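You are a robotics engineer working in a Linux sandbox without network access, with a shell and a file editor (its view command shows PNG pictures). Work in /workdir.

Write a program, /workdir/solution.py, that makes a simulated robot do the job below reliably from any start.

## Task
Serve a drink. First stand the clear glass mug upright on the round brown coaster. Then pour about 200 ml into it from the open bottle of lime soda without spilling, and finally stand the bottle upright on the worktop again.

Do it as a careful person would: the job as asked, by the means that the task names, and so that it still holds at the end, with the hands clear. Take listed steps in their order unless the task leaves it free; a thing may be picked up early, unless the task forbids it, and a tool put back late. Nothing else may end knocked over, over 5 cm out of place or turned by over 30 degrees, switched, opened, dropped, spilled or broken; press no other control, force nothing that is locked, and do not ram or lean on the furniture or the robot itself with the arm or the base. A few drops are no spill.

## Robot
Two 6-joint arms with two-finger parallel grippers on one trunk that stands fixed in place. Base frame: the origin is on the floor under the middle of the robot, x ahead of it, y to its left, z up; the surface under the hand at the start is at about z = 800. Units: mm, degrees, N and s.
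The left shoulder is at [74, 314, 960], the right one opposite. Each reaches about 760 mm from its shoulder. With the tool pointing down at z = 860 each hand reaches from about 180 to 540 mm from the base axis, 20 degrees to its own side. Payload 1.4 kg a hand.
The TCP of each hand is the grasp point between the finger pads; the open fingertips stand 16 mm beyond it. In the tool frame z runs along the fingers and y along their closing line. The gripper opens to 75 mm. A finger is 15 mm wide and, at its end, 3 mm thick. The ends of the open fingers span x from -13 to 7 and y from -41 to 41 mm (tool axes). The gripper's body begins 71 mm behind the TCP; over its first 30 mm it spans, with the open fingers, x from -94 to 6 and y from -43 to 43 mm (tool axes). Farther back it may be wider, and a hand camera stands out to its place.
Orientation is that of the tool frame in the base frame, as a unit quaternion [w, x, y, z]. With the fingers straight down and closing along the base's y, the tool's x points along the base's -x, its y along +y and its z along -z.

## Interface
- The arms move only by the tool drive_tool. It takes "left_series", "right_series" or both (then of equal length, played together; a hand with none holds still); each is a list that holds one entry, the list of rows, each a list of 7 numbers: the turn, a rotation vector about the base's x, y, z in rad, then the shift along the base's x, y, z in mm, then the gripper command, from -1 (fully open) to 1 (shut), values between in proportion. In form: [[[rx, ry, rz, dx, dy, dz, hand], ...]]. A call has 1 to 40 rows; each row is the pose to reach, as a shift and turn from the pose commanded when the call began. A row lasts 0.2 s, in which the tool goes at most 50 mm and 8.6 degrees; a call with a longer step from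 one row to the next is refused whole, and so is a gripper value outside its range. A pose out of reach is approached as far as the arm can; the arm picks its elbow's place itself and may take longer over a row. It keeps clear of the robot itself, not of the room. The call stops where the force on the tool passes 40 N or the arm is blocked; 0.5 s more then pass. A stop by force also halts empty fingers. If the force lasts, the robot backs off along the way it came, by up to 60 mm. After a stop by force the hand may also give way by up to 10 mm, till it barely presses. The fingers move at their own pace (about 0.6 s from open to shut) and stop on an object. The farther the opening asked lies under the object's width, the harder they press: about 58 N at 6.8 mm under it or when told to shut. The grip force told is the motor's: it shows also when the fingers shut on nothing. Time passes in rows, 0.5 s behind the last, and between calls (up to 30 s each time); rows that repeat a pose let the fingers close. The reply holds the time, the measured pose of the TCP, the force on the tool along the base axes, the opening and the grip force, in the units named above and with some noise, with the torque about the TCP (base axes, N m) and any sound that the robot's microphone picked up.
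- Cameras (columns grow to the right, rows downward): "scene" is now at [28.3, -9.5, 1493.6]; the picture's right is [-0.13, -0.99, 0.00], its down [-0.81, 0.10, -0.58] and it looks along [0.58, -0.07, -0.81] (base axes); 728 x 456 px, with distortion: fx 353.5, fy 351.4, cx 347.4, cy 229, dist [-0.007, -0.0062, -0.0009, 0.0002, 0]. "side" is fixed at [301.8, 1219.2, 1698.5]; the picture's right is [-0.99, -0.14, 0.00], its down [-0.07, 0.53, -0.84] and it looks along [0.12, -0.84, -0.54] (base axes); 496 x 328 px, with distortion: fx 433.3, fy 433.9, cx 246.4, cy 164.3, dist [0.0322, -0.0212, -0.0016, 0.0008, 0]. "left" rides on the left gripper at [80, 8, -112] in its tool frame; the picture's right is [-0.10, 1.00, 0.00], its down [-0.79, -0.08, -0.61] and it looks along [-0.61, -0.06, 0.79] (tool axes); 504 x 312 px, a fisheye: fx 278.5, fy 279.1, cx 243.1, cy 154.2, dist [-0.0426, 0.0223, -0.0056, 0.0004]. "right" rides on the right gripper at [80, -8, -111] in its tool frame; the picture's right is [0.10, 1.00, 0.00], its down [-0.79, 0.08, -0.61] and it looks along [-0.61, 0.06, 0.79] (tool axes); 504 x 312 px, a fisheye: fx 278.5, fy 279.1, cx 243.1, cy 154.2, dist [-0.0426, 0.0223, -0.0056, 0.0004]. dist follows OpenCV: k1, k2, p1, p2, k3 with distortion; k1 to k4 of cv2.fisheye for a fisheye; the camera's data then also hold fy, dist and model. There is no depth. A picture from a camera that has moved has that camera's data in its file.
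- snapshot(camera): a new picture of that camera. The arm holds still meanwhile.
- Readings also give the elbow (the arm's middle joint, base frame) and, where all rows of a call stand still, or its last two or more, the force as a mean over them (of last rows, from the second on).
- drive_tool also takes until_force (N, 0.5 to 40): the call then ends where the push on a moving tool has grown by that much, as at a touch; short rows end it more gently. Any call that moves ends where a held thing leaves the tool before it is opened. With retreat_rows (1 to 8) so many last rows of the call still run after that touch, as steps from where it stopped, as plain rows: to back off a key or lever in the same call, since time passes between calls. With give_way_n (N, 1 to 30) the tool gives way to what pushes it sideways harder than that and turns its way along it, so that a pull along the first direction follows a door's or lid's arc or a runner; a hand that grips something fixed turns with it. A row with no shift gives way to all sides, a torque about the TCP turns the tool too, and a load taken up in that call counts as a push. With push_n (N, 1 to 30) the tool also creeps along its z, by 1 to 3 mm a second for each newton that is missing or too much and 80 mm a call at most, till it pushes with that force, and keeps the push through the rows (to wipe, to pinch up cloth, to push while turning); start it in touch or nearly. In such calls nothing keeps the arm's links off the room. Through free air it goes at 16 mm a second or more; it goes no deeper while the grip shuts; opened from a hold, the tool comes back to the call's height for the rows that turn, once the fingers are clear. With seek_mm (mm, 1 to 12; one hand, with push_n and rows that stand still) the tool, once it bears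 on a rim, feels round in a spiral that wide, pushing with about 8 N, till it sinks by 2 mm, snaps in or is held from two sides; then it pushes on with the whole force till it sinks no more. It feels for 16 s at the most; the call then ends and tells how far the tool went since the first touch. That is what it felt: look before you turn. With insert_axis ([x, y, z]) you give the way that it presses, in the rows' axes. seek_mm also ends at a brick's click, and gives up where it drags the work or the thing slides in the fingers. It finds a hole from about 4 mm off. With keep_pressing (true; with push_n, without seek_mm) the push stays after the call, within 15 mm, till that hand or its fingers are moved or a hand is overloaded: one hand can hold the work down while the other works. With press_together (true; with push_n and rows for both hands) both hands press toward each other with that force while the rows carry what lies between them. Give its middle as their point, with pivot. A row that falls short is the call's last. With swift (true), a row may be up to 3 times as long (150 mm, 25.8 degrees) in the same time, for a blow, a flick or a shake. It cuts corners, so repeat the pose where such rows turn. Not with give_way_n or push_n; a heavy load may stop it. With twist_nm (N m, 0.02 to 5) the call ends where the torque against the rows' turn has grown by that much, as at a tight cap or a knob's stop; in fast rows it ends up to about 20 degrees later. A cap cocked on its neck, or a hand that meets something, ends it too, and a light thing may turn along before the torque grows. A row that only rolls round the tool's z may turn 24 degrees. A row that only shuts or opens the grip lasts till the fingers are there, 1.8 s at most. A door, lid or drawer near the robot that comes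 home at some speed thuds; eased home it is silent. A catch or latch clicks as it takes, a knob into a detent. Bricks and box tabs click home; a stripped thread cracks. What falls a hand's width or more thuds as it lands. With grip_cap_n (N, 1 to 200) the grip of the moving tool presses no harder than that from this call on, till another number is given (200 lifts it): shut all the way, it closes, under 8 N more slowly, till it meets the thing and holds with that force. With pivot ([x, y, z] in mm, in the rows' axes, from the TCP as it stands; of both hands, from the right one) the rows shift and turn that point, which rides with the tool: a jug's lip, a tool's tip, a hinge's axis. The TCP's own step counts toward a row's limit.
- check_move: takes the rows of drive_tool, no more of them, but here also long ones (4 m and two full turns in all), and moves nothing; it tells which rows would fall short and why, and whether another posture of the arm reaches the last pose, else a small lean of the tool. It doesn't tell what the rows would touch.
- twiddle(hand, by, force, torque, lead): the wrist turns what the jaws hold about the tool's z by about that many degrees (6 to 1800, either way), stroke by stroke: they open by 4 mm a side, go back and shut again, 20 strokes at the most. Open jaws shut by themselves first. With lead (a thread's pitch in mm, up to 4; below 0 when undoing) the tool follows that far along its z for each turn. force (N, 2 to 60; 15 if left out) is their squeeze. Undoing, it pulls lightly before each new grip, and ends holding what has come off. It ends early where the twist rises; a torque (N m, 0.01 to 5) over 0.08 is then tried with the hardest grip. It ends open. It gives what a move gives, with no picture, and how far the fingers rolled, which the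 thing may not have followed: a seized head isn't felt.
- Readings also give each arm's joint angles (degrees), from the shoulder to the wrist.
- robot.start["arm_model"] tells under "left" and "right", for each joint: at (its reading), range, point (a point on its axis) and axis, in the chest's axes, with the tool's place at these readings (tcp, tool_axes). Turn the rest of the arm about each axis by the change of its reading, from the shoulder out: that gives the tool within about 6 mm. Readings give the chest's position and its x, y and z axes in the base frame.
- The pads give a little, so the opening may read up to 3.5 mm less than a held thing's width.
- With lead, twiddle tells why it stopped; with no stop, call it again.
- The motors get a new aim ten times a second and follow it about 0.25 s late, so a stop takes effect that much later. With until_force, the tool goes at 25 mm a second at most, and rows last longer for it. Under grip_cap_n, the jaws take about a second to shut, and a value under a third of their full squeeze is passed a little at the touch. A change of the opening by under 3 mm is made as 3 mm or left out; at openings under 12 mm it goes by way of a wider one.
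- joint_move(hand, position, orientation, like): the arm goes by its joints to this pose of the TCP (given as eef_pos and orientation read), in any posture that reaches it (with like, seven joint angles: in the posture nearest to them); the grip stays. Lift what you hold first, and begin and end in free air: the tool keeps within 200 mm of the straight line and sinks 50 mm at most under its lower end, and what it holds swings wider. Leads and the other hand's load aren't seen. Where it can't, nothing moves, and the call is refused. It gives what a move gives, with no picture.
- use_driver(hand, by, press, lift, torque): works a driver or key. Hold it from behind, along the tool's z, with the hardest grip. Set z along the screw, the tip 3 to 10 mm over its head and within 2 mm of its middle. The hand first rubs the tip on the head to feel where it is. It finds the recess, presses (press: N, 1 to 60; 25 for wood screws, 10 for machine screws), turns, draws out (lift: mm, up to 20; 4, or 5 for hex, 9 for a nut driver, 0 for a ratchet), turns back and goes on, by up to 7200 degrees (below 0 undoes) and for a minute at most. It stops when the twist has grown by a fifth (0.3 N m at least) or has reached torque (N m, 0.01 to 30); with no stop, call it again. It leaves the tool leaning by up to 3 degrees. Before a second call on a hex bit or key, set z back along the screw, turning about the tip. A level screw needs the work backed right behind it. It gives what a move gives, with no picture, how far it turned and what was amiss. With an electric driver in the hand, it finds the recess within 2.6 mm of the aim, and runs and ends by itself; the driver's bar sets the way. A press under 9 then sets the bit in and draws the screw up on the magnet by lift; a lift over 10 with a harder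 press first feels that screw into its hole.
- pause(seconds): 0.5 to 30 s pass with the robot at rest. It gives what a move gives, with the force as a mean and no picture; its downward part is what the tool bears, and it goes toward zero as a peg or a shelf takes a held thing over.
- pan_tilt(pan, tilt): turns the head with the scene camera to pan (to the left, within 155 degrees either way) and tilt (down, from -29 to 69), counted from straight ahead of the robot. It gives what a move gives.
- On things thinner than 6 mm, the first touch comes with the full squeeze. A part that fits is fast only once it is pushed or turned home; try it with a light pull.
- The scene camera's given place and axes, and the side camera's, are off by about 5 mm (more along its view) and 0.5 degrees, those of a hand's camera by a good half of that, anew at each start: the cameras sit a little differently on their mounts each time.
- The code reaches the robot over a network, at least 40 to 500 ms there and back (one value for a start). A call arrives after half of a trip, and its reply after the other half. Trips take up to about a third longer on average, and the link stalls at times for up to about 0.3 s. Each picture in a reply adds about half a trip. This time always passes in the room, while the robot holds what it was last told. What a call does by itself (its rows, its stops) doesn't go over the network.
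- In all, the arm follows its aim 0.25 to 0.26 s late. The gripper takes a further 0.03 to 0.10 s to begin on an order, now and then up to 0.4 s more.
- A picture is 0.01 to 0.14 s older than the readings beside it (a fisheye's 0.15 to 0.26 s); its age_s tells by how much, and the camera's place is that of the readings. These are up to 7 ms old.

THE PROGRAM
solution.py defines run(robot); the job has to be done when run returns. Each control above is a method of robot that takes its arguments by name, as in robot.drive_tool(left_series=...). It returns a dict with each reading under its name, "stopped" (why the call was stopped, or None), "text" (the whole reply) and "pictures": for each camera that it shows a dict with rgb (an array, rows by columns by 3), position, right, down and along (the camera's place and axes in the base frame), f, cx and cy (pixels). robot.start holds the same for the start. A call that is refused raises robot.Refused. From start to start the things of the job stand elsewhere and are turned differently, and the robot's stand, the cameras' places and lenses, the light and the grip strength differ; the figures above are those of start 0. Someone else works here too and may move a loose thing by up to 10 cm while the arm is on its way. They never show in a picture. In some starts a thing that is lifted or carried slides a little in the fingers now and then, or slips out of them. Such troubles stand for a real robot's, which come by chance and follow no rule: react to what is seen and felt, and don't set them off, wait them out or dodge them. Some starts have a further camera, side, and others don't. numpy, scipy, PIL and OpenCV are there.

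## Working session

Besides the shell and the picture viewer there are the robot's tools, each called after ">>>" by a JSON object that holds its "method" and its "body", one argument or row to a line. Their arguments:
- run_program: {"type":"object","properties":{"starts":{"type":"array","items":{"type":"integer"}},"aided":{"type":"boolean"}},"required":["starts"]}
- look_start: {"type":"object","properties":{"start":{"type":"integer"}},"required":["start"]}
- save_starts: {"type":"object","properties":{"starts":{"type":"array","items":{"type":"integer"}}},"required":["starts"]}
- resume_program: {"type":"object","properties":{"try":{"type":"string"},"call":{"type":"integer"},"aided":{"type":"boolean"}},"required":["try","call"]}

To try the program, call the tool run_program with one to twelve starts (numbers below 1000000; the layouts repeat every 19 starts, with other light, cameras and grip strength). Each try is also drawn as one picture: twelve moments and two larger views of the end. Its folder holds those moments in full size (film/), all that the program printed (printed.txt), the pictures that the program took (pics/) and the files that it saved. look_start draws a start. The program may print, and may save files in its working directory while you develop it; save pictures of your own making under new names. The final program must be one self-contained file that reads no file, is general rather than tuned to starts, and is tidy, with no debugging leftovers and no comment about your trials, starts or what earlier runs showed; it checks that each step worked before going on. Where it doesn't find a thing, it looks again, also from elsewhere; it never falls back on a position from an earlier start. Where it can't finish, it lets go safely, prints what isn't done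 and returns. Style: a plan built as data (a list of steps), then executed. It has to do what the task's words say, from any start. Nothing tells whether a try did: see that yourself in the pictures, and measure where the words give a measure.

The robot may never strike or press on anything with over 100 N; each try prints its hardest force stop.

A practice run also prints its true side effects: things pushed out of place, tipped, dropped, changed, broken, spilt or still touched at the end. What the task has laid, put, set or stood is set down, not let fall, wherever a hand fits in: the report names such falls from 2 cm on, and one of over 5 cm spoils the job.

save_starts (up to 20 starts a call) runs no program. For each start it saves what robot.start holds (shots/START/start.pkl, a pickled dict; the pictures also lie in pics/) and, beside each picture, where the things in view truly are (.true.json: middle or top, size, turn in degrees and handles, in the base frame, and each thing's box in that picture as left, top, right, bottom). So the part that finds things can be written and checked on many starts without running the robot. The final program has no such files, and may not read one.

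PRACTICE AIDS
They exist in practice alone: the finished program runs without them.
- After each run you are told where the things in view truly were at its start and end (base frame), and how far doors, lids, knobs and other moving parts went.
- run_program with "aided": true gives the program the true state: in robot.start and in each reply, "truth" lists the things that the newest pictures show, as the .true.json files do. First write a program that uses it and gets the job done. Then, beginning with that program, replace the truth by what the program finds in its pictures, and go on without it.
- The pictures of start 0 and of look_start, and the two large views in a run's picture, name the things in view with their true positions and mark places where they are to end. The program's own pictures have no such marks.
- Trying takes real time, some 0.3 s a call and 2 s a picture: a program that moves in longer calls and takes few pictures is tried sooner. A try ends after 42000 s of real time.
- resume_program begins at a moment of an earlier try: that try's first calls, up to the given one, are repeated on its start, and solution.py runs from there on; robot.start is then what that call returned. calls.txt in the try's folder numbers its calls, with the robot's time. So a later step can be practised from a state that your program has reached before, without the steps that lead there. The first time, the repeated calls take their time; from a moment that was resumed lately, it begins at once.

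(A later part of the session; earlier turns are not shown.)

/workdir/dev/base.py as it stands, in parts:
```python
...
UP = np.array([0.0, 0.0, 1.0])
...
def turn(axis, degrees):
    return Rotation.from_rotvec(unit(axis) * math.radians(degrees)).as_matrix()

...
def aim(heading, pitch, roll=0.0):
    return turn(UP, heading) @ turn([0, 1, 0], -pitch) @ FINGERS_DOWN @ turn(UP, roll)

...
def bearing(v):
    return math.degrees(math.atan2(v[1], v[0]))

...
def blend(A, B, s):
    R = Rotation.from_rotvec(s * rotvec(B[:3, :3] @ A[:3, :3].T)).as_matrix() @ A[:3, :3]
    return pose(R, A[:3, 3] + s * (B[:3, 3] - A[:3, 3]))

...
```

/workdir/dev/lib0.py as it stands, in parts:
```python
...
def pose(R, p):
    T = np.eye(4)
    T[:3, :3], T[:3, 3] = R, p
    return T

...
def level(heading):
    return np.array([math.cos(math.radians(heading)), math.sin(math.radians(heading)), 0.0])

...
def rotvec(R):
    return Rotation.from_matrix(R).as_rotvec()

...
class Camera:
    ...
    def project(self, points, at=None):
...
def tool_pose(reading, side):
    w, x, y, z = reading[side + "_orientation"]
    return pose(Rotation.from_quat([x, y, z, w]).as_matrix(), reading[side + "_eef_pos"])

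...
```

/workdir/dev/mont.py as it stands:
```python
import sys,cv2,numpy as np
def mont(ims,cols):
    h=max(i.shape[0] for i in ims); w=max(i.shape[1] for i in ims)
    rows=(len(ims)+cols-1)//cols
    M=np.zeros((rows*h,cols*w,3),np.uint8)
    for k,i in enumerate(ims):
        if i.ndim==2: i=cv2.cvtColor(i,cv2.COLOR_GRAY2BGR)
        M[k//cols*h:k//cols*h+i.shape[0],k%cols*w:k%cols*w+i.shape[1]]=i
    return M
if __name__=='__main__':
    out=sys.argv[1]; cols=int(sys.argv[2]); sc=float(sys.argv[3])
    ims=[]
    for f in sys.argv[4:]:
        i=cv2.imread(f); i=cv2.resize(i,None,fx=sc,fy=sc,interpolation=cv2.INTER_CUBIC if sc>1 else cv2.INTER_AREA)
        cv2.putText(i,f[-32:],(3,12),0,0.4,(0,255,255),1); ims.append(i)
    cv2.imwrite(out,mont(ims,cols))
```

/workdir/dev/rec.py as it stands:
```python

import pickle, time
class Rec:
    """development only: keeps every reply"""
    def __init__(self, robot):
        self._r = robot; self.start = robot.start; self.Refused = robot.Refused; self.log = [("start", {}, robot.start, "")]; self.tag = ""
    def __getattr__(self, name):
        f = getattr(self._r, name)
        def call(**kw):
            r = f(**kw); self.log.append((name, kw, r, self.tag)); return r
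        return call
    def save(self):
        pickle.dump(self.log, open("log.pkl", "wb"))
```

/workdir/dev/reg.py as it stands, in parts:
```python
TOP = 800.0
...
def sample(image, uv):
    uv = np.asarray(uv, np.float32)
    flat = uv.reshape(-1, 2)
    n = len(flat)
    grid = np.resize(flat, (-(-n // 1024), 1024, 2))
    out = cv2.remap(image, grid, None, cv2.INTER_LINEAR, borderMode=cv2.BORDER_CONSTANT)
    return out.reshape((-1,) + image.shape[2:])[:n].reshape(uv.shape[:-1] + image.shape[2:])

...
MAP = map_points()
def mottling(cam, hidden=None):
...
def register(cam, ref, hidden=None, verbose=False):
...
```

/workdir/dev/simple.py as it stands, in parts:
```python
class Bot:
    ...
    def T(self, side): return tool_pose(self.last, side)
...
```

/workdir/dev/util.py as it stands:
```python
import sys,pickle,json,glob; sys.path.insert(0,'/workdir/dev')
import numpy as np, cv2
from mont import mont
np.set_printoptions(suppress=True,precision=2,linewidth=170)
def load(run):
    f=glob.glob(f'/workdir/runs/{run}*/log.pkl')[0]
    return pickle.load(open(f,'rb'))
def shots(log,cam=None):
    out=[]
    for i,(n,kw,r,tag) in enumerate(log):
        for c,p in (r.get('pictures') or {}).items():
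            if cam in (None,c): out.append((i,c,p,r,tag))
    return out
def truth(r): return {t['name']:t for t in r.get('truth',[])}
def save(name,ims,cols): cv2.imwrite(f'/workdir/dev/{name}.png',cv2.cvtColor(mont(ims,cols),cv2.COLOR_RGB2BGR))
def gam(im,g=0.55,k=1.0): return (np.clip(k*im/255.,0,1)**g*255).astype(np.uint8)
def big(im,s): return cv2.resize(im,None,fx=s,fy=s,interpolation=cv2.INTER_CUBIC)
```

View /workdir/dev/m1.png

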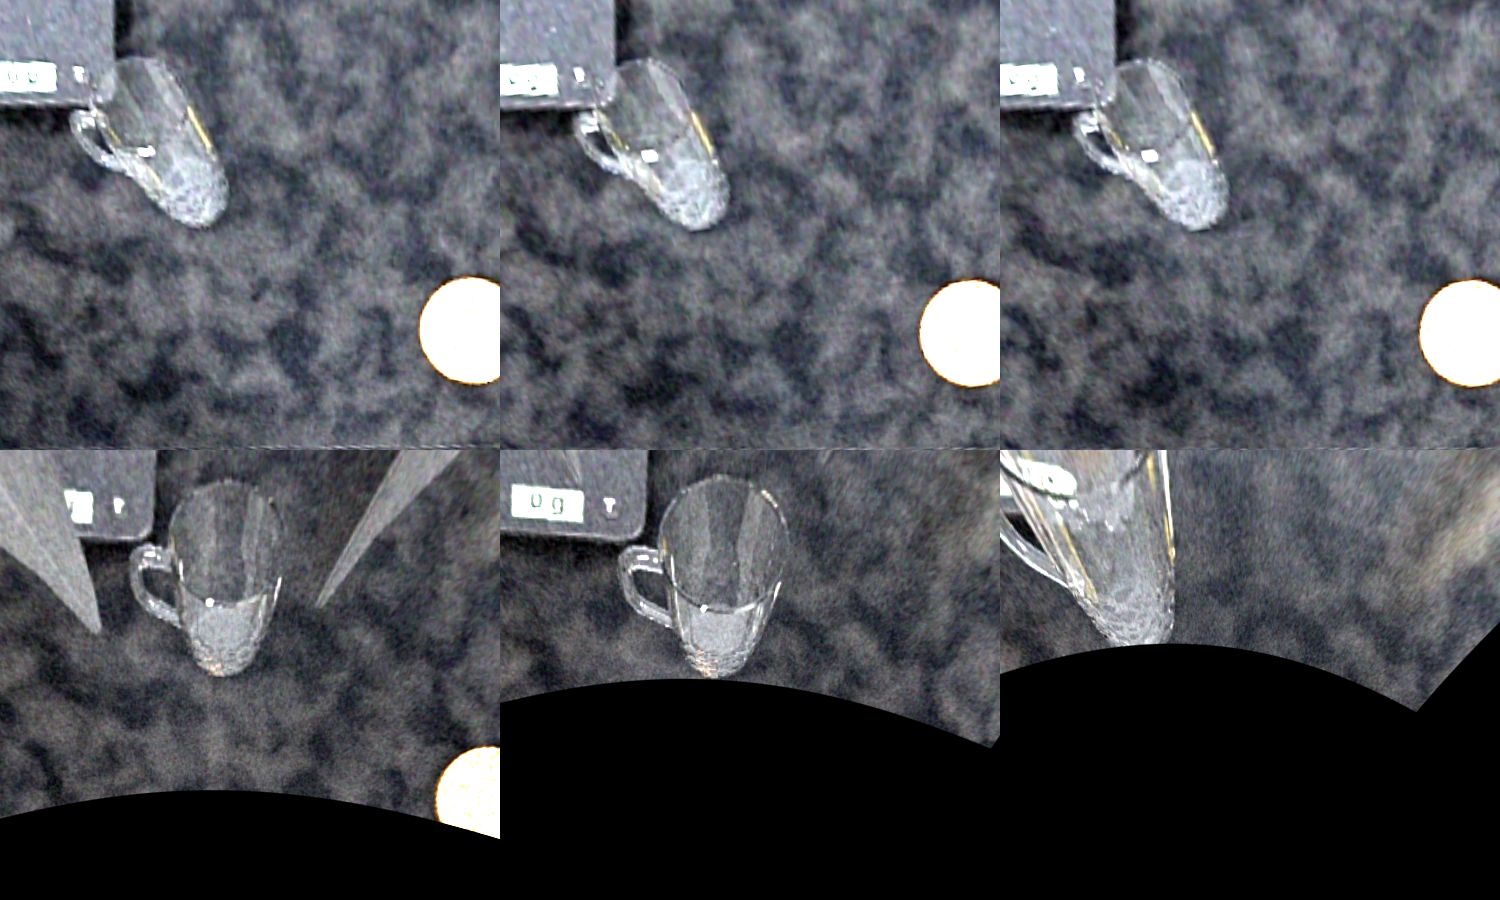

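```bash
cd /workdir; python3 - <<'E'
import sys,time; sys.path.insert(0,'dev')
from util import *; from lib0 import *
log=load('002')
print({k:v for k,v in log[9][2].items() if k not in('pictures','truth')})
S=shots(log,'scene')
ref=(mottling(Camera(S[1][2]))[0]+mottling(Camera(S[2][2]))[0])/2
M={c:np.linalg.inv(tool_pose(log[0][2],c))@Camera(log[0][2]['pictures'][c]).pose for c in('left','right')}
print(M)
for i,c,p,r,tag in shots(log):
    if c in('left','right'):
        cam=Camera(p); T0=cam.pose.copy(); t=time.time(); q=register(cam,ref)
        H=T0@np.linalg.inv(M[c]); H1=cam.pose@np.linalg.inv(M[c])
        print(i,c,np.array(q),'rot',np.degrees(rotvec(H1[:3,:3]@H[:3,:3].T)),'tool',np.degrees(rotvec(H[:3,:3].T@H1[:3,:3])),'tcp',H1[:3,3]-H[:3,3],'%.1fs'%(time.time()-t))
print()
for s in range(19):
    d=pickle.load(open(f'shots/{s}/start.pkl','rb'))
    ref=mottling(Camera(d['pictures']['scene']))[0]
    print(s,(np.linalg.inv(tool_pose(d,'left'))@Camera(d['pictures']['left']).pose)[:3].ravel())
E
```

```text
{'stopped': None, 'text': 'taken', 'taken': ''}
{'left': array([[  -0.1 ,   -0.79,   -0.61,   79.29],
       [   1.  ,   -0.08,   -0.06,    7.45],
       [   0.  ,   -0.61,    0.79, -112.03],
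       [   0.  ,    0.  ,    0.  ,    1.  ]]), 'right': array([[   0.1 ,   -0.79,   -0.61,   80.58],
       [   1.  ,    0.08,    0.06,   -7.62],
       [  -0.  ,   -0.61,    0.79, -111.05],
       [   0.  ,    0.  ,    0.  ,    1.  ]])}
0 right [    0.62 12722.      13.9 ] rot [-0.11 -3.03  2.22] tool [ 0.13 -3.04 -2.21] tcp [ 5.84  5.48 -2.14] 0.7s
0 left [   0.44 9412.      8.53] rot [-2.02  1.2   3.47] tool [ 1.99  1.26 -3.47] tcp [ 3.17 12.83  2.87] 0.8s
9 left [    0.72 23172.      21.98] rot [-0.56  2.2   3.47] tool [-0.36  2.25 -3.46] tcp [ 3.98 19.5   3.55] 1.3s
11 left [    0.71 19370.      19.74] rot [-1.31  2.36  3.34] tool [-0.4   2.48 -3.48] tcp [ 4.42 20.52  1.03] 1.0s
13 left [    0.65 14741.      15.7 ] rot [-2.06  2.57  2.98] tool [-0.46  2.76 -3.45] tcp [ 7.1  19.71 -3.43] 1.1s
15 left [    0.61 13344.      14.15] rot [-2.22  2.45  2.71] tool [-0.27  2.65 -3.35] tcp [ 7.33 20.57 -3.56] 0.6s
17 left [   0.71 8830.     13.29] rot [-1.98  2.25  2.67] tool [-0.33  2.41 -3.19] tcp [ 5.13 17.25 -3.83] 0.4s
21 right [    0.75 14043.      17.67] rot [-0.97 -3.28  1.13] tool [ 0.38 -2.83 -2.2 ] tcp [1.72 9.22 7.41] 0.8s
23 right [  0.73 174.     1.93] rot [ 2.76 -2.56  0.98] tool [-1.65 -3.28  1.28] tcp [ -4.64 -10.04  -2.22] 0.2s
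25 right 0.0 rot [0. 0. 0.] tool [0. 0. 0.] tcp [0. 0. 0.] 0.0s

0 [  -0.1    -0.79   -0.61   79.29    1.     -0.08   -0.06    7.45    0.     -0.61    0.79 -112.03]
1 [  -0.1    -0.79   -0.61   80.66    1.     -0.08   -0.06    8.41    0.     -0.61    0.79 -112.22]
2 [  -0.1    -0.79   -0.61   80.08    1.     -0.08   -0.06    7.07    0.     -0.61    0.79 -112.13]
3 [  -0.1    -0.79   -0.61   79.53    1.     -0.08   -0.06    8.18   -0.     -0.61    0.79 -112.17]
4 [  -0.1    -0.79   -0.61   79.37    1.     -0.08   -0.06    8.11   -0.     -0.61    0.79 -112.37]
5 [  -0.1    -0.79   -0.61   80.67    0.99   -0.08   -0.06    7.7     0.     -0.61    0.79 -112.35]
6 [  -0.1    -0.79   -0.61   80.66    1.     -0.08   -0.06    7.42   -0.     -0.61    0.79 -112.21]
7 [  -0.1    -0.79   -0.61   80.11    1.     -0.08   -0.06    7.01   -0.     -0.61    0.79 -112.46]
8 [  -0.1    -0.79   -0.61   79.48    1.     -0.08   -0.06    8.76    0.     -0.61    0.79 -112.03]
9 [  -0.1    -0.79   -0.61   79.68    1.     -0.08   -0.06    7.59    0.     -0.61    0.79 -112.18]
10 [  -0.1    -0.79   -0.61   79.86    1.     -0.08   -0.06    8.55    0.     -0.61    0.79 -111.89]
11 [  -0.1    -0.79   -0.61   80.37    1.     -0.08   -0.06    7.57    0.     -0.61    0.79 -112.02]
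12 [  -0.1    -0.79   -0.61   80.42    1.     -0.08   -0.06    7.41    0.     -0.61    0.79 -112.2 ]
13 [  -0.1    -0.79   -0.61   79.94    1.     -0.08   -0.06    7.46    0.     -0.61    0.79 -112.27]
14 [  -0.1    -0.79   -0.61   79.53    1.     -0.08   -0.06    7.5    -0.     -0.61    0.79 -112.42]
15 [  -0.1    -0.79   -0.61   79.62    1.     -0.08   -0.06    8.05    0.     -0.61    0.79 -112.11]
16 [  -0.1    -0.79   -0.61   80.39    1.     -0.08   -0.06    8.74    0.     -0.61    0.79 -112.39]
17 [  -0.1    -0.79   -0.61   80.51    1.     -0.08   -0.06    8.29    0.     -0.61    0.79 -112.52]
18 [  -0.1    -0.79   -0.61   80.13    1.     -0.08   -0.06    8.27   -0.     -0.61    0.79 -112.33]
```

```bash
cd /workdir; cat >> dev/util.py <<'E'
def facing(cam,foot,half=90,lo=-30,hi=130,s=4):
    """picture resampled on the vertical plane through foot that faces the camera"""
    v=foot-cam.pose[:3,3]; v[2]=0; v/=np.linalg.norm(v); r=np.array([v[1],-v[0],0])
    a,h=np.meshgrid(np.arange(-half,half,1/s),np.arange(hi,lo,-1/s))
    uv=cam.project(foot+a[...,None]*r+h[...,None]*np.array([0,0,1.])).astype(np.float32)
    im=cv2.remap(cam.rgb,uv[...,0],uv[...,1],cv2.INTER_CUBIC)
    def to(P):
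        d=P-cam.pose[:3,3]; t=((foot-cam.pose[:3,3])@v)/(d@v); Q=cam.pose[:3,3]+d*t[...,None]-foot
        return np.stack([(Q@r+half)*s,(hi-Q[...,2])*s],-1)
    return im,to
def ticks(im,half,lo,hi,s):
    for h in range(lo//10*10+10,hi,10):
        y=int((hi-h)*s); cv2.line(im,(0,y),(8,y),(255,255,0)); cv2.putText(im,str(h),(9,y+4),0,0.35,(255,255,0))
    for a in range(-half//10*10+10,half,10):
        x=int((a+half)*s); cv2.line(im,(x,0),(x,8),(255,255,0)); cv2.putText(im,str(a),(x-8,20),0,0.3,(255,255,0))
    return im
E
python3 - <<'E'
import sys,time; sys.path.insert(0,'dev')
from util import *; from lib0 import *
log=load('002')
S=shots(log,'scene')
ref=(mottling(Camera(S[1][2]))[0]+mottling(Camera(S[2][2]))[0])/2
ims=[]
for i,c,p,r,tag in shots(log,'left'):
    if i in(11,13,17):
        cam=Camera(p); register(cam,ref); m=truth(r)['glass mug']
        foot=np.array(m['centre'])-19.5*level(m['yaw'])+[6,15,-47]
        im,to=facing(cam,foot,90,-40,140,2.8); ims.append(ticks(gam(im,.7,2),90,-40,140,2.8))
for i,c,p,r,tag in shots(log,'right'):
    if i in(21,23,25):
        cam=Camera(p); T0=cam.pose.copy()
        if i==21: register(cam,ref); H=tool_pose(log[i-1][2],c); Mo=np.linalg.inv(H)@T0; H1=cam.pose@np.linalg.inv(Mo); dR=H[:3,:3].T@H1[:3,:3]; dp=H1[:3,3]-H[:3,3]
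        else: H=T0@np.linalg.inv(Mo); cam.pose=pose(H[:3,:3]@dR,H[:3,3]+dp)@Mo
        foot=np.array(truth(r)['bottle of lime soda']['centre'])+[6,13,-107]
        im,to=facing(cam,foot,80,20,250,3); ims.append(ticks(gam(im,.9,1.2),80,20,250,3))
save('m1',ims,3)
E
```

```text
(no output)
```

View /workdir/dev/m1.png

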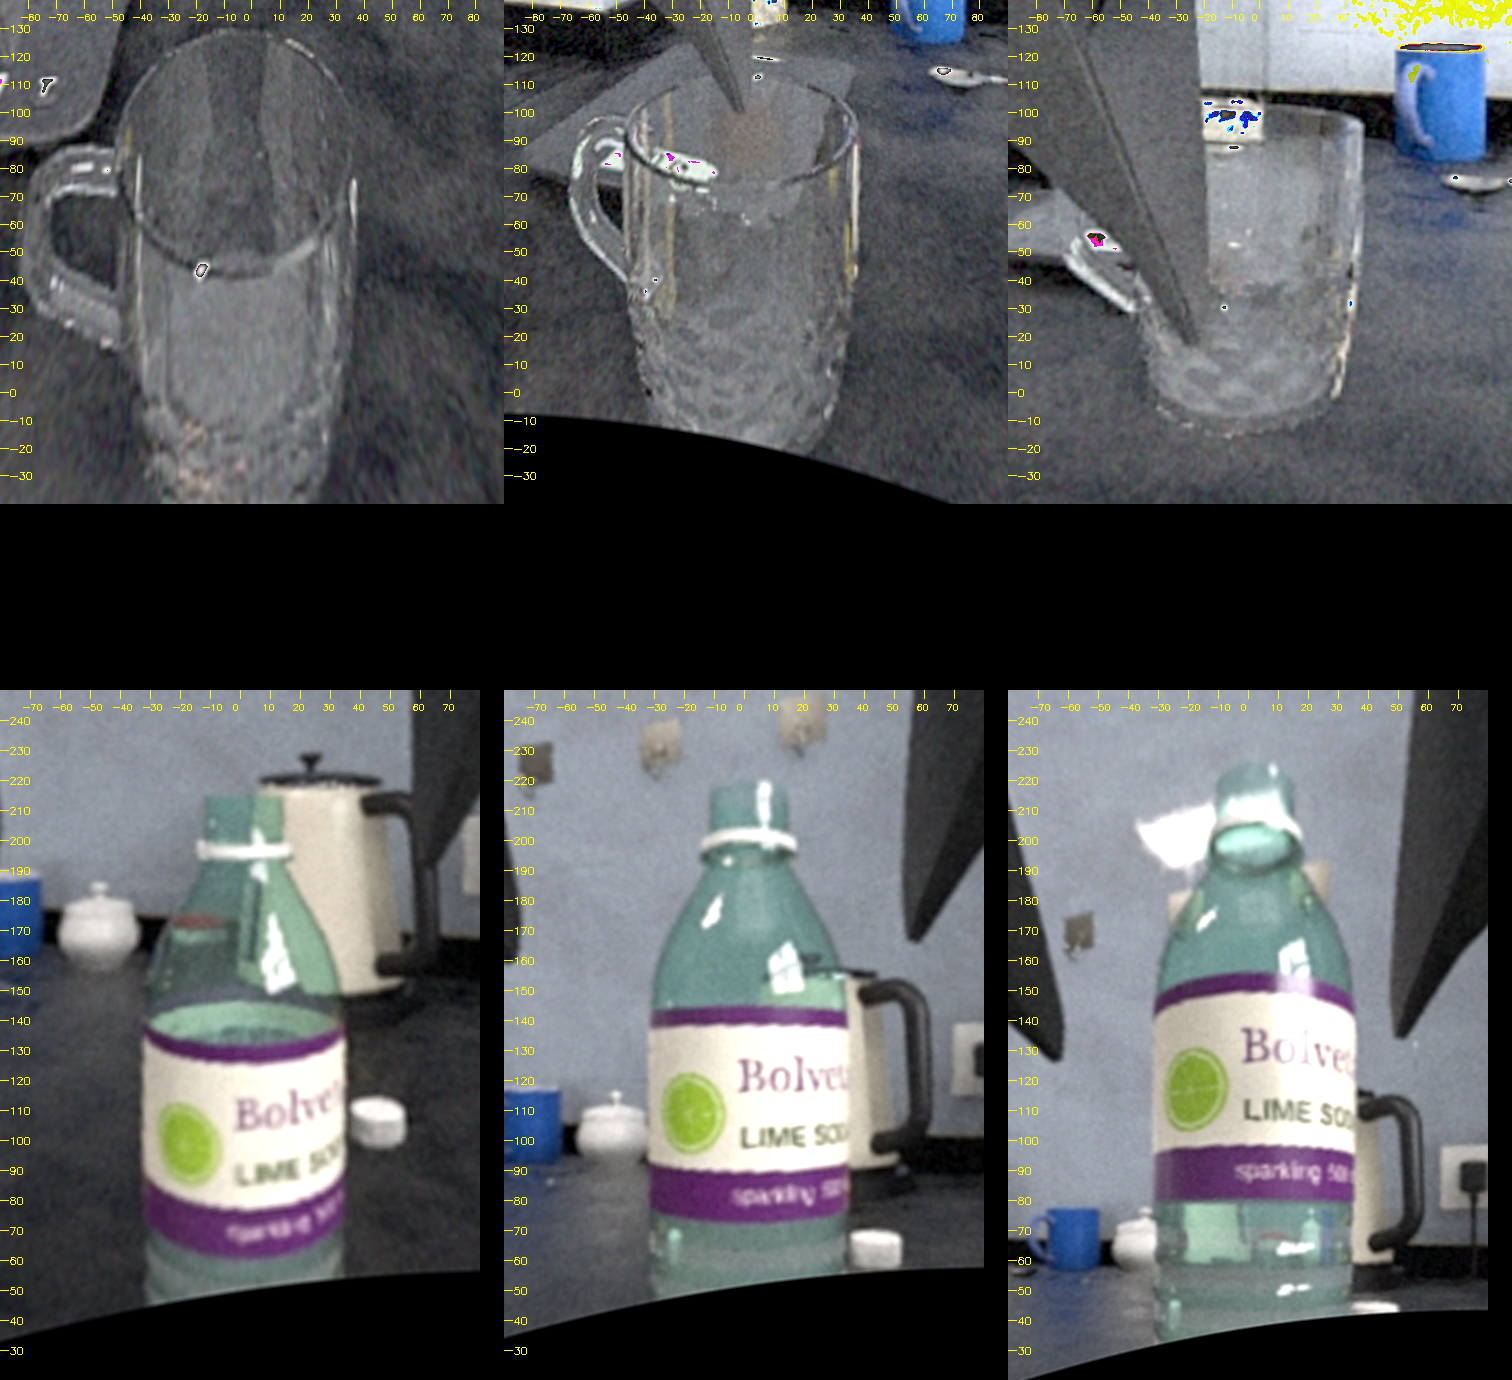

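```bash
cd /workdir; cat > dev/simple.py <<'E'

class Bot:
    def __init__(self, robot):
        self.r = robot; self.last = robot.start; self.grip = {"left": -1.0, "right": -1.0}; self.truth = {}
        self.note(robot.start)
        S = ("left", "right")
        self.dR = {s: np.eye(3) for s in S}; self.dp = {s: np.zeros(3) for s in S}
        self.cmd = {s: tool_pose(self.last, s) for s in S}
        self.mount = {s: np.linalg.inv(self.cmd[s]) @ Camera(robot.start["pictures"][s]).pose for s in S}
    def note(self, r):
        if "left_eef_pos" in r: self.last = r
        for t in r.get("truth") or []: self.truth[t["name"]] = t
        return r
    def T(self, side):
        H = tool_pose(self.last, side); return pose(H[:3, :3] @ self.dR[side], H[:3, 3] + self.dp[side])
    def raw(self, side, T): return pose(T[:3, :3] @ self.dR[side].T, T[:3, 3] - self.dp[side])
    def play(self, side, poses, **kw):
        for i in range(0, len(poses), 40):
            A = self.cmd[side]
            rows = [[*map(float, rotvec(P[:3, :3] @ A[:3, :3].T)), *map(float, P[:3, 3] - A[:3, 3]), self.grip[side]] for P in poses[i:i + 40]]
            r = self.note(self.r.drive_tool(**{side + "_series": [rows]}, **kw))
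            self.cmd[side] = poses[i:i + 40][-1]
            if r["stopped"]: print("STOPPED", r["stopped"]); self.cmd[side] = tool_pose(r, side); break
        return r
    def line(self, side, B, mm=30, deg=6, **kw):
        A = self.cmd[side]
        n = max(np.linalg.norm(B[:3, 3] - A[:3, 3]) / mm, np.degrees(np.linalg.norm(rotvec(B[:3, :3] @ A[:3, :3].T))) / deg)
        n = int(n * 1.5) + 1
        s = np.arange(1, n + 1) / n
        return self.play(side, [blend(A, B, x * x * (3 - 2 * x)) for x in s], **kw)
    def show(self, side, B):
        N = self.T(side); r = self.last
        print(side, "t=%.1f" % r["clock"], "to", B[:3, 3].round(), "err", (N[:3, 3] - B[:3, 3]).round(1), np.degrees(rotvec(N[:3, :3] @ B[:3, :3].T)).round(1), "F", r[side + "_force"], "gap", r[side + "_finger_gap"])
    def go(self, side, B, tol=None, rel=False, **kw):
        if rel: r = self.nudge(side, B, **kw)
        else: r = self.line(side, self.raw(side, B), **kw)
        self.show(side, B)
        for _ in range(4 if tol else 0):
            if np.linalg.norm(self.T(side)[:3, 3] - B[:3, 3]) < tol: break
            r = self.nudge(side, B); self.show(side, B)
        return r
    def nudge(self, side, B, **kw):
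        N = self.T(side); A = self.cmd[side]
        return self.line(side, pose(B[:3, :3] @ N[:3, :3].T @ A[:3, :3], A[:3, 3] + B[:3, 3] - N[:3, 3]), **kw)
    def hand(self, side, g, n=4, **kw):
        self.grip[side] = g
        r = self.note(self.r.drive_tool(**{side + "_series": [[[0, 0, 0, 0, 0, 0, g]] * n]}, **kw))
        print(side, "gap", r[side + "_finger_gap"], r[side + "_gripper_force"], r["stopped"], r[side + "_force"])
        return r
    def snap(self, cam):
        r = self.note(self.r.snapshot(camera=cam))
        return Camera(r["pictures"][cam])
    def calib(self, side, ref):
        cam = self.snap(side); Mi = np.linalg.inv(self.mount[side]); H = cam.pose @ Mi
        q = register(cam, ref); H1 = cam.pose @ Mi
        self.dR[side] = H[:3, :3].T @ H1[:3, :3]; self.dp[side] = H1[:3, 3] - H[:3, 3]
        print("calib", side, np.round(q, 2), np.degrees(rotvec(self.dR[side])).round(2), self.dp[side].round(1))
    def tell(self, name):
        t = self.truth[name]; print("   truth", {k: v for k, v in t.items() if k not in ("size", "box")})

def run(robot):
    rec = Rec(robot)
    try: main(Bot(rec))
    finally: rec.save()
E
cat > dev/e2.py <<'E'

def main(b):
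    MUG, BOT = "glass mug", "bottle of lime soda"
    for s in ("left", "right"):
        T = b.T(s); T[2, 3] += 100; r = b.go(s, T)
    b.go("left", pose(aim(30, 20), [300, 440, 1050]))
    b.go("right", pose(aim(-10, 15), [340, -350, 1050]))
    b.note(b.r.pan_tilt(pan=3, tilt=52))
    cam = b.snap("scene"); ref = mottling(cam)[0]
    co = np.array(b.truth["coaster"]["centre"])
    flat = sample(cam.rgb.astype(np.float32), cam.project(MAP + [0, 0, 5]))
    m = (flat[..., 0] > 1.3 * flat[..., 2]) & (flat[..., 0] > 60) & (np.linalg.norm(MAP - co, axis=-1) < 80)
    off = MAP[m].mean(0) - co; off[2] = 0; print("offset", off)
    def mug():
        t = b.truth[MUG]; return np.array([*t["centre"][:2], TOP]) - 19.5 * level(t["yaw"]) + off, t["yaw"]
    b.calib("right", ref)
    p, yaw = mug(); h = bearing(p - [60, 300, 0])
    b.go("left", pose(aim(h, 25), p - 60 * level(h) + 197 * UP)); b.calib("left", ref)
    for k in range(2):
        p, yaw = mug(); h = bearing(p - [60, 300, 0])
        side = -1 if math.sin(math.radians(yaw - h)) > 0 else 1
        G = pose(aim(h, 42), p + side * 38 * level(h + 90) + 85 * UP)
        A = G.copy(); A[2, 3] += 50
        b.go("left", A, tol=2); b.calib("left", ref)
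    b.hand("left", -0.2)
    b.go("left", G, tol=1.5, mm=10); b.snap("left"); b.tell(MUG)
    b.r.tag = "pinch"
    b.hand("left", 1.0, 7, grip_cap_n=40); b.snap("left"); b.tell(MUG)
    hold = b.T("left")[:3, 3] - p
    A = b.T("left"); A[2, 3] += 28; b.go("left", A, tol=3, rel=True, mm=10); b.snap("left"); b.tell(MUG)
    co = np.array([*b.truth["coaster"]["centre"][:2], TOP]) + off
    h2 = bearing(co - [60, 300, 0]); Z = turn(UP, h2 - h)
    D = pose(Z @ G[:3, :3], co + Z @ hold + 28 * UP)
    b.go("left", D, rel=True, tol=2, mm=20); b.snap("left"); b.snap("scene"); b.tell(MUG)
    for k in range(8):
        A = b.cmd["left"].copy(); A[2, 3] -= 5; b.line("left", A); b.show("left", D); b.note(b.r.check_move(left_series=[[[0,0,0,0,0,0,1]]])); b.tell(MUG)
    b.hand("left", -0.2, 5); b.snap("left"); b.tell(MUG)
    A = b.T("left"); A[2, 3] += 80; b.go("left", A); b.hand("left", -1)
    b.go("left", pose(aim(h2, 25), co - 130 * level(h2) + 130 * UP)); b.snap("left"); b.tell(MUG)
    b.r.tag = "bottle"
    for pitch, back, up in [(50, 130, 200), (65, 110, 150), (73, 70, 122), (73, 0, 102)]:
        q = np.array([*b.truth[BOT]["centre"][:2], TOP]) + off; h = bearing(q - [60, -300, 0])
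        b.go("right", pose(aim(h, pitch), q - back * level(h) + up * UP), tol=2, mm=30 if back else 12); b.snap("right"); b.tell(BOT)
    b.hand("right", 1.0, 7, grip_cap_n=30); b.snap("right"); b.tell(BOT)
    G = np.linalg.inv(pose(turn(UP, h), q)) @ b.T("right")
    A = b.T("right"); A[2, 3] += 30; b.go("right", A, rel=True, mm=8, tol=3); b.snap("right"); b.tell(BOT)
    p = mug()[0]; hp = bearing(p - [60, -300, 0]) - 12
    def at(tilt):
        R = turn(UP, hp) @ turn([1, 0, 0], -tilt)
        lip = p + np.interp(tilt, [0, 40, 60, 75, 90], [-75, -40, -16, -12, -12]) * level(hp + 90) + np.interp(tilt, [0, 40, 60, 75, 90], [250, 200, 150, 133, 125]) * UP
        return pose(R, lip - R @ [0, 12, 214]) @ G
    b.go("right", at(0), mm=15); b.r.tag = "pour"
    b.play("right", [b.raw("right", at(t)) for t in np.linspace(0, 56, 30)]); b.show("right", at(56))
    for t in [60, 64, 67, 70, 72, 74, 76, 78, 80, 82, 84, 86]:
        b.r.tag = "pour%d" % t
        b.go("right", at(t), rel=True, deg=0.6); b.snap("left"); b.r.pause(seconds=2); b.snap("left"); b.snap("scene"); b.tell(BOT)
    b.r.tag = "back"
    b.play("right", [b.raw("right", at(t)) for t in np.linspace(86, 0, 40)])
    b.snap("left"); b.snap("right")
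    D = pose(turn(UP, h), q + 25 * UP) @ G
    b.go("right", D, mm=15, tol=3)
    for k in range(8):
        A = b.cmd["right"].copy(); A[2, 3] -= 5; b.line("right", A); b.show("right", D); b.note(b.r.check_move(left_series=[[[0,0,0,0,0,0,1]]])); b.tell(BOT)
    b.hand("right", -1, 5)
    b.go("right", pose(aim(h, 65), q - 110 * level(h) + 140 * UP), mm=15); b.snap("right"); b.snap("scene"); b.tell(MUG)
E
cat dev/base.py dev/reg.py dev/rec.py dev/simple.py dev/e2.py > solution.py
```

```text
(no output)
```

>>> {"method": "run_program", "body": {
  "starts": [0],
  "aided": true
}}

```text
start 0: the program crashed; ended at 112 s after 76 calls; force stops 0; side effects: soda bottle is still touched; picture: runs/003_start0/film.png
truly, at the start (base frame, mm): glass mug middle [596.0, 353.0, 847.0], turned 87.0 degrees; coaster middle [460.0, 65.0, 803.0], turned -48.0 degrees; bottle of lime soda middle [453.0, -174.0, 907.0], turned -36.0 degrees; main worktop top [725.0, 0.0, 800.0], turned 0.0 degrees; top drawer middle [545.0, -280.0, 636.0], slid to 0.0 (shut 0.0, open 360.0); bottle cap middle [700.0, -170.0, 808.0], turned 0.0 degrees; grey and yellow cloth middle [807.0, -417.0, 825.0], its own corners [[796.0, -466.0, 804.0], [922.0, -407.0, 805.0], [877.0, -529.0, 805.0], [644.0, -424.0, 806.0]], 34% lying open; kitchen scale tare button middle [694.0, 435.0, 819.0], slid to -0.0 (shut 0.0, open 2.0)
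truly, at the end (base frame, mm): glass mug middle [588.0, 281.0, 847.0], turned 85.0 degrees; coaster middle [460.0, 65.0, 803.0], turned -48.0 degrees; bottle of lime soda middle [478.0, -142.0, 908.0], turned 10.0 degrees; main worktop top [725.0, 0.0, 800.0], turned 0.0 degrees; bottle cap middle [700.0, -170.0, 808.0], turned 0.0 degrees; top drawer middle [545.0, -280.0, 636.0], slid to 0.0 (shut 0.0, open 360.0); kettle switch middle [848.0, -64.0, 838.0], turned to 0.0 degrees (shut 0.0, open 14.0)
truly, parts that move: top drawer slides from 0 (shut) to 360 (open) mm: 0 at the start, 0 to 0 on the way, 0 at the end; kitchen scale tare button slides from 0 (shut) to 2 (open) mm: -0 at the start, -0 to -0 on the way, -0 at the end; kettle switch turns from 0 (shut) to 14 (open) degrees: 0 at the start, 0 to 0 on the way, 0 at the end
[800.0, 1014.0]}
right t=95.1 to [ 458. -161.  902.] err [ 0.5 -4.3  0.1] [-0.5 -0.1 -1.1] F [-3.5, -0.7, 2.4] gap 75.0
right t=96.4 to [ 458. -161.  902.] err [ 1.2 -1.6  0.3] [-0.2 -0.2 -0.4] F [-4.4, -2.2, 2.9] gap 75.0
right t=97.5 to [ 458. -161.  902.] err [ 1.6 -0.4  1. ] [ 0.  -0.2  0. ] F [-1.5, -0.7, 0.8] gap 75.0
   truth {'name': 'bottle of lime soda', 'centre': [468.0, -168.0, 908.0], 'yaw': -4.0, 'tilt': 2, 'foot_top_z': [799.0, 1017.0]}
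right gap 58.1 26.8 None [-0.8, -1.0, 1.9]
   truth {'name': 'bottle of lime soda', 'centre': [467.0, -163.0, 908.0], 'yaw': -3.0, 'tilt': 3, 'foot_top_z': [799.0, 1017.0]}
right t=104.1 to [ 460. -161.  934.] err [-12.7  -2.3 -28.3] [-1.3  5.1  0.5] F [-0.2, -1.8, -5.3] gap 58.0
right t=105.5 to [ 460. -161.  934.] err [ -8.1  -0.1 -18.6] [-0.8  3.7  0.5] F [-0.6, -0.5, -6.4] gap 58.0
right t=107.0 to [ 460. -161.  934.] err [-0.1  2.2 -3.8] [0.2 0.9 0.4] F [0.8, -0.4, -9.0] gap 58.0
right t=108.1 to [ 460. -161.  934.] err [1.2 0.5 0.5] [0.1 0.  0.2] F [-1.0, 0.0, -6.7] gap 58.0
   truth {'name': 'bottle of lime soda', 'centre': [468.0, -159.0, 937.0], 'yaw': -3.0, 'tilt': 5, 'foot_top_z': [828.0, 1047.0]}
STOPPED stopped in row 8 (right hand): the held thing left the tool; the commanded pose is now the measured one
right t=111.7 to [644. 204. 940.] err [-149.1 -332.7   41.7] [  3.2  -8.5 -15.4] F [-2.7, -1.6, -1.3] gap 37.6
Traceback (most recent call last):
  File "solution.py", line 240, in run
    try: main(Bot(rec))
         ~~~~^^^^^^^^^^
  File "solution.py", line 294, in main
    b.play("right", [b.raw("right", at(t)) for t in np.linspace(0, 56, 30)]); b.show("right", at(56))
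    ~~~~~~^^^^^^^^^^^^^^^^^^^^^^^^^^^^^^^^^^^^^^^^^^^^^^^^^^^^^^^^^^^^^^^^^^
  File "solution.py", line 198, in play
    r = self.note(self.r.drive_tool(**{side + "_series": [rows]}, **kw))
                  ~~~~~~~~~~~~~~~~~^^^^^^^^^^^^^^^^^^^^^^^^^^^^^^^^^^^^
  File "solution.py", line 174, in call
    r = f(**kw); self.log.append((name, kw, r, self.tag)); return r
Refused: row 1 steps farther than a row can; nothing moved
```

```bash
cd /workdir; cut -c1-170 runs/003_start0/printed.txt | sed "s/truth {'name': //; s/'//g" | head -75; cd runs/003_start0/pics; ls *.png | tr '\n' ' '; python3 /workdir/dev/mont.py /workdir/dev/m1.png 4 0.75 $(ls *left.png *right.png | grep -v ^000)
```

```text
left t=1.9 to [281. 579. 989.] err [ 0.3 -1.  -5. ] [-0.5  0.3  0.1] F [-0.1, -1.8, -1.9] gap 75.0
right t=4.2 to [ 396. -302.  984.] err [-0.5  0.6 -5.2] [-0.   0.8 -0. ] F [-5.7, 0.4, -4.6] gap 75.0
left t=7.1 to [ 300.  440. 1050.] err [ 0.   1.4 -0.9] [-0.3  0.1  0.1] F [3.5, 3.7, 3.5] gap 75.0
right t=9.1 to [ 340. -350. 1050.] err [ 2.1  0.8 -1.3] [0.1 0.2 0.1] F [3.5, 1.1, 1.2] gap 75.0
offset [ 4.75555556 13.19669031  0.        ]
calib right [6.2000e-01 2.7922e+04 2.0690e+01] [-0.07 -2.85 -2.19] [2.1 4.8 3. ]
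left t=17.3 to [540. 342. 997.] err [-0.7  3.1  2.5] [-0.1 -0.5  0.8] F [-7.4, -0.2, -3.0] gap 75.0
calib left [6.9000e-01 1.9485e+04 1.9260e+01] [-0.59  2.45 -3.54] [ 5.1 20.6  1.6]
left t=20.9 to [603. 309. 935.] err [ 0.5  1.7 -5.5] [-0.1  0.8  0.1] F [5.1, 0.3, 1.1] gap 75.0
left t=22.1 to [603. 309. 935.] err [ 0.1 -0.1 -0.8] [-0.2  0.2 -0.1] F [5.6, 1.3, -0.1] gap 75.0
calib left [5.2000e-01 1.1234e+04 1.0960e+01] [-0.36  2.35 -3.25] [ 9.6 21.2 -7.6]
left t=24.7 to [603. 309. 935.] err [-0.2  0.9 -8.5] [-0.1  0.8 -0.2] F [-2.3, 0.8, -2.2] gap 75.0
left t=26.1 to [603. 309. 935.] err [-0.3  1.  -1.9] [0.1 0.4 0.1] F [-2.0, 0.9, -2.0] gap 75.0
left t=27.2 to [603. 309. 935.] err [0.2 0.8 2. ] [ 0.1 -0.2 -0. ] F [3.6, 0.6, -0.7] gap 75.0
left t=28.4 to [603. 309. 935.] err [ 0.7 -1.2  2.1] [ 0.2 -0.3 -0.1] F [6.3, 0.2, 0.8] gap 75.0
left t=29.6 to [603. 309. 935.] err [ 0.6 -1.1  2. ] [-0.1 -0.3  0.1] F [5.5, -0.5, 1.6] gap 75.0
calib left [5.6000e-01 1.3049e+04 1.2710e+01] [-0.14  2.43 -3.21] [ 8.9 22.6 -7.3]
left gap 45.1 0.1 None [2.6, 0.2, 0.7]
left t=36.0 to [603. 309. 885.] err [1.1 0.5 8.7] [-0.  -0.9  0. ] F [-0.3, 0.7, 2.0] gap 45.1
left t=37.2 to [603. 309. 885.] err [-0.5  0.4 -2.2] [-0.1  0.1  0.1] F [-0.1, 0.1, 1.7] gap 45.1
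left t=38.4 to [603. 309. 885.] err [-0.6  0.2 -2. ] [-0.1  0.1  0.1] F [-5.0, 1.7, -0.6] gap 45.1
left t=39.5 to [603. 309. 885.] err [-1.   0.2 -2.3] [-0.1  0.2  0.1] F [-5.3, 1.5, -0.6] gap 45.1
left t=40.8 to [603. 309. 885.] err [ 0.1 -0.2 -0.3] [ 0.2  0.1 -0.2] F [-0.9, 1.3, 0.5] gap 45.1
   glass mug, centre: [596.0, 353.0, 847.0], yaw: 87.0, tilt: 0, foot_top_z: [800.0, 894.0]}
left gap 5.6 35.4 None [-3.8, 0.2, -0.1]
   glass mug, centre: [592.0, 347.0, 848.0], yaw: 92.0, tilt: 1, foot_top_z: [800.0, 896.0]}
left t=48.0 to [604. 310. 914.] err [-10.6  -0.7 -25.3] [-0.1  3.7 -0.2] F [-4.4, 0.8, -5.9] gap 5.6
left t=49.5 to [604. 310. 914.] err [-0.8 -2.  -5.9] [-0.4  1.2 -0.3] F [7.3, -0.6, -3.5] gap 5.6
left t=50.8 to [604. 310. 914.] err [ 0.1 -0.8 -0.1] [-0.1  0.4  0.1] F [1.7, -0.1, -3.6] gap 5.6
   glass mug, centre: [592.0, 344.0, 873.0], yaw: 92.0, tilt: 1, foot_top_z: [825.0, 921.0]}
STOPPED stopped in row 7 (left hand): the held thing left the tool; the commanded pose is now the measured one
left t=54.4 to [448.  45. 914.] err [133.8 211.8  19.5] [-0.8 -3.4 27.4] F [0.0, -0.1, -0.5] gap 0.0
left t=57.9 to [448.  45. 914.] err [ 1.   0.3 -0.3] [ 0.2  0.1 -0.1] F [0.7, 0.0, -0.6] gap 0.0
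   glass mug, centre: [588.0, 281.0, 847.0], yaw: 85.0, tilt: 0, foot_top_z: [800.0, 894.0]}
left t=60.5 to [448.  45. 914.] err [ 1.9  0.1 -0.9] [-0.1 -0.2 -0.2] F [3.4, -2.6, 1.8] gap 0.0
   glass mug, centre: [588.0, 281.0, 847.0], yaw: 85.0, tilt: 0, foot_top_z: [800.0, 894.0]}
left t=62.1 to [448.  45. 914.] err [ 1.9 -1.  -2.8] [-0.3 -0.6 -0.3] F [2.7, -0.3, 2.8] gap 0.0
   glass mug, centre: [588.0, 281.0, 847.0], yaw: 85.0, tilt: 0, foot_top_z: [800.0, 894.0]}
left t=63.8 to [448.  45. 914.] err [ 1.6 -0.2 -8.3] [-0.2 -0.4 -0.3] F [-2.0, 1.7, 1.6] gap 0.0
   glass mug, centre: [588.0, 281.0, 847.0], yaw: 85.0, tilt: 0, foot_top_z: [800.0, 894.0]}
left t=65.5 to [448.  45. 914.] err [  0.5  -0.1 -13.3] [-0.2 -0.4 -0.3] F [-3.1, 2.4, 1.2] gap 0.0
   glass mug, centre: [588.0, 281.0, 847.0], yaw: 85.0, tilt: 0, foot_top_z: [800.0, 894.0]}
left t=67.2 to [448.  45. 914.] err [  1.4  -0.8 -18.6] [-0.2 -0.4 -0.3] F [0.7, -0.5, 2.1] gap 0.0
   glass mug, centre: [588.0, 281.0, 847.0], yaw: 85.0, tilt: 0, foot_top_z: [800.0, 894.0]}
left t=68.8 to [448.  45. 914.] err [  1.1  -0.8 -23.9] [-0.2 -0.4 -0.3] F [0.4, -0.4, 1.7] gap 0.0
   glass mug, centre: [588.0, 281.0, 847.0], yaw: 85.0, tilt: 0, foot_top_z: [800.0, 894.0]}
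left t=70.4 to [448.  45. 914.] err [  1.5  -1.  -28.6] [-0.2 -0.4 -0.3] F [0.3, -0.3, 1.4] gap 0.0
   glass mug, centre: [588.0, 281.0, 847.0], yaw: 85.0, tilt: 0, foot_top_z: [800.0, 894.0]}
left t=72.1 to [448.  45. 914.] err [  0.8  -0.5 -33.7] [-0.2 -0.4 -0.3] F [0.7, -0.2, 2.3] gap 0.0
   glass mug, centre: [588.0, 281.0, 847.0], yaw: 85.0, tilt: 0, foot_top_z: [800.0, 894.0]}
left gap 44.7 0.0 None [-1.4, 0.4, 1.5]
   glass mug, centre: [588.0, 281.0, 847.0], yaw: 85.0, tilt: 0, foot_top_z: [800.0, 894.0]}
left t=77.7 to [449.  45. 960.] err [ 0.3  0.1 -7.9] [ 0.3  0.4 -0.1] F [0.9, -0.9, -2.3] gap 44.7
left gap 74.6 0.0 None [0.6, 0.2, -2.7]
left t=82.4 to [351. 141. 930.] err [ 2.4 -3.7  1. ] [-0.4 -0.5 -0.1] F [2.5, -2.7, 0.8] gap 74.6
   glass mug, centre: [588.0, 281.0, 847.0], yaw: 85.0, tilt: 0, foot_top_z: [800.0, 894.0]}
right t=86.3 to [ 335. -204. 1000.] err [ 0.4 -0.3 -0.7] [-0.3  0.4  0.1] F [0.9, -1.1, 3.8] gap 75.0
   bottle of lime soda, centre: [453.0, -174.0, 907.0], yaw: -36.0, tilt: 0, foot_top_z: [800.0, 1014.0]}
right t=89.0 to [ 354. -197.  950.] err [ 0.5  0.7 -1.1] [-0.1  0.4  0.2] F [3.0, 0.4, 2.3] gap 75.0
   bottle of lime soda, centre: [453.0, -174.0, 907.0], yaw: -36.0, tilt: 0, foot_top_z: [800.0, 1014.0]}
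right t=91.4 to [ 392. -184.  922.] err [0.7 0.3 0.9] [0.1 0.1 0.1] F [-1.2, 0.5, 4.1] gap 75.0
   bottle of lime soda, centre: [453.0, -174.0, 907.0], yaw: -36.0, tilt: 0, foot_top_z: [800.0, 1014.0]}
right t=95.1 to [ 458. -161.  902.] err [ 0.5 -4.3  0.1] [-0.5 -0.1 -1.1] F [-3.5, -0.7, 2.4] gap 75.0
right t=96.4 to [ 458. -161.  902.] err [ 1.2 -1.6  0.3] [-0.2 -0.2 -0.4] F [-4.4, -2.2, 2.9] gap 75.0
right t=97.5 to [ 458. -161.  902.] err [ 1.6 -0.4  1. ] [ 0.  -0.2  0. ] F [-1.5, -0.7, 0.8] gap 75.0
   bottle of lime soda, centre: [468.0, -168.0, 908.0], yaw: -4.0, tilt: 2, foot_top_z: [799.0, 1017.0]}
right gap 58.1 26.8 None [-0.8, -1.0, 1.9]
   bottle of lime soda, centre: [467.0, -163.0, 908.0], yaw: -3.0, tilt: 3, foot_top_z: [799.0, 1017.0]}
right t=104.1 to [ 460. -161.  934.] err [-12.7  -2.3 -28.3] [-1.3  5.1  0.5] F [-0.2, -1.8, -5.3] gap 58.0
right t=105.5 to [ 460. -161.  934.] err [ -8.1  -0.1 -18.6] [-0.8  3.7  0.5] F [-0.6, -0.5, -6.4] gap 58.0
right t=107.0 to [ 460. -161.  934.] err [-0.1  2.2 -3.8] [0.2 0.9 0.4] F [0.8, -0.4, -9.0] gap 58.0
right t=108.1 to [ 460. -161.  934.] err [1.2 0.5 0.5] [0.1 0.  0.2] F [-1.0, 0.0, -6.7] gap 58.0
   bottle of lime soda, centre: [468.0, -159.0, 937.0], yaw: -3.0, tilt: 5, foot_top_z: [828.0, 1047.0]}
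STOPPED stopped in row 8 (right hand): the held thing left the tool; the commanded pose is now the measured one
right t=111.7 to [644. 204. 940.] err [-149.1 -332.7   41.7] [  3.2  -8.5 -15.4] F [-2.7, -1.6, -1.3] gap 37.6
000_left.png 000_right.png 000_scene.png 000_side.png 007_scene.png 008_right.png 011_left.png 014_left.png 022_left.png 030_left.png 033_left.png 038_left.png 042_left.png 043_scene.png 064_left.png 069_left.png 071_right.png 074_right.png 076_right.png 081_right.png 084_right.png 090_right.png 
```

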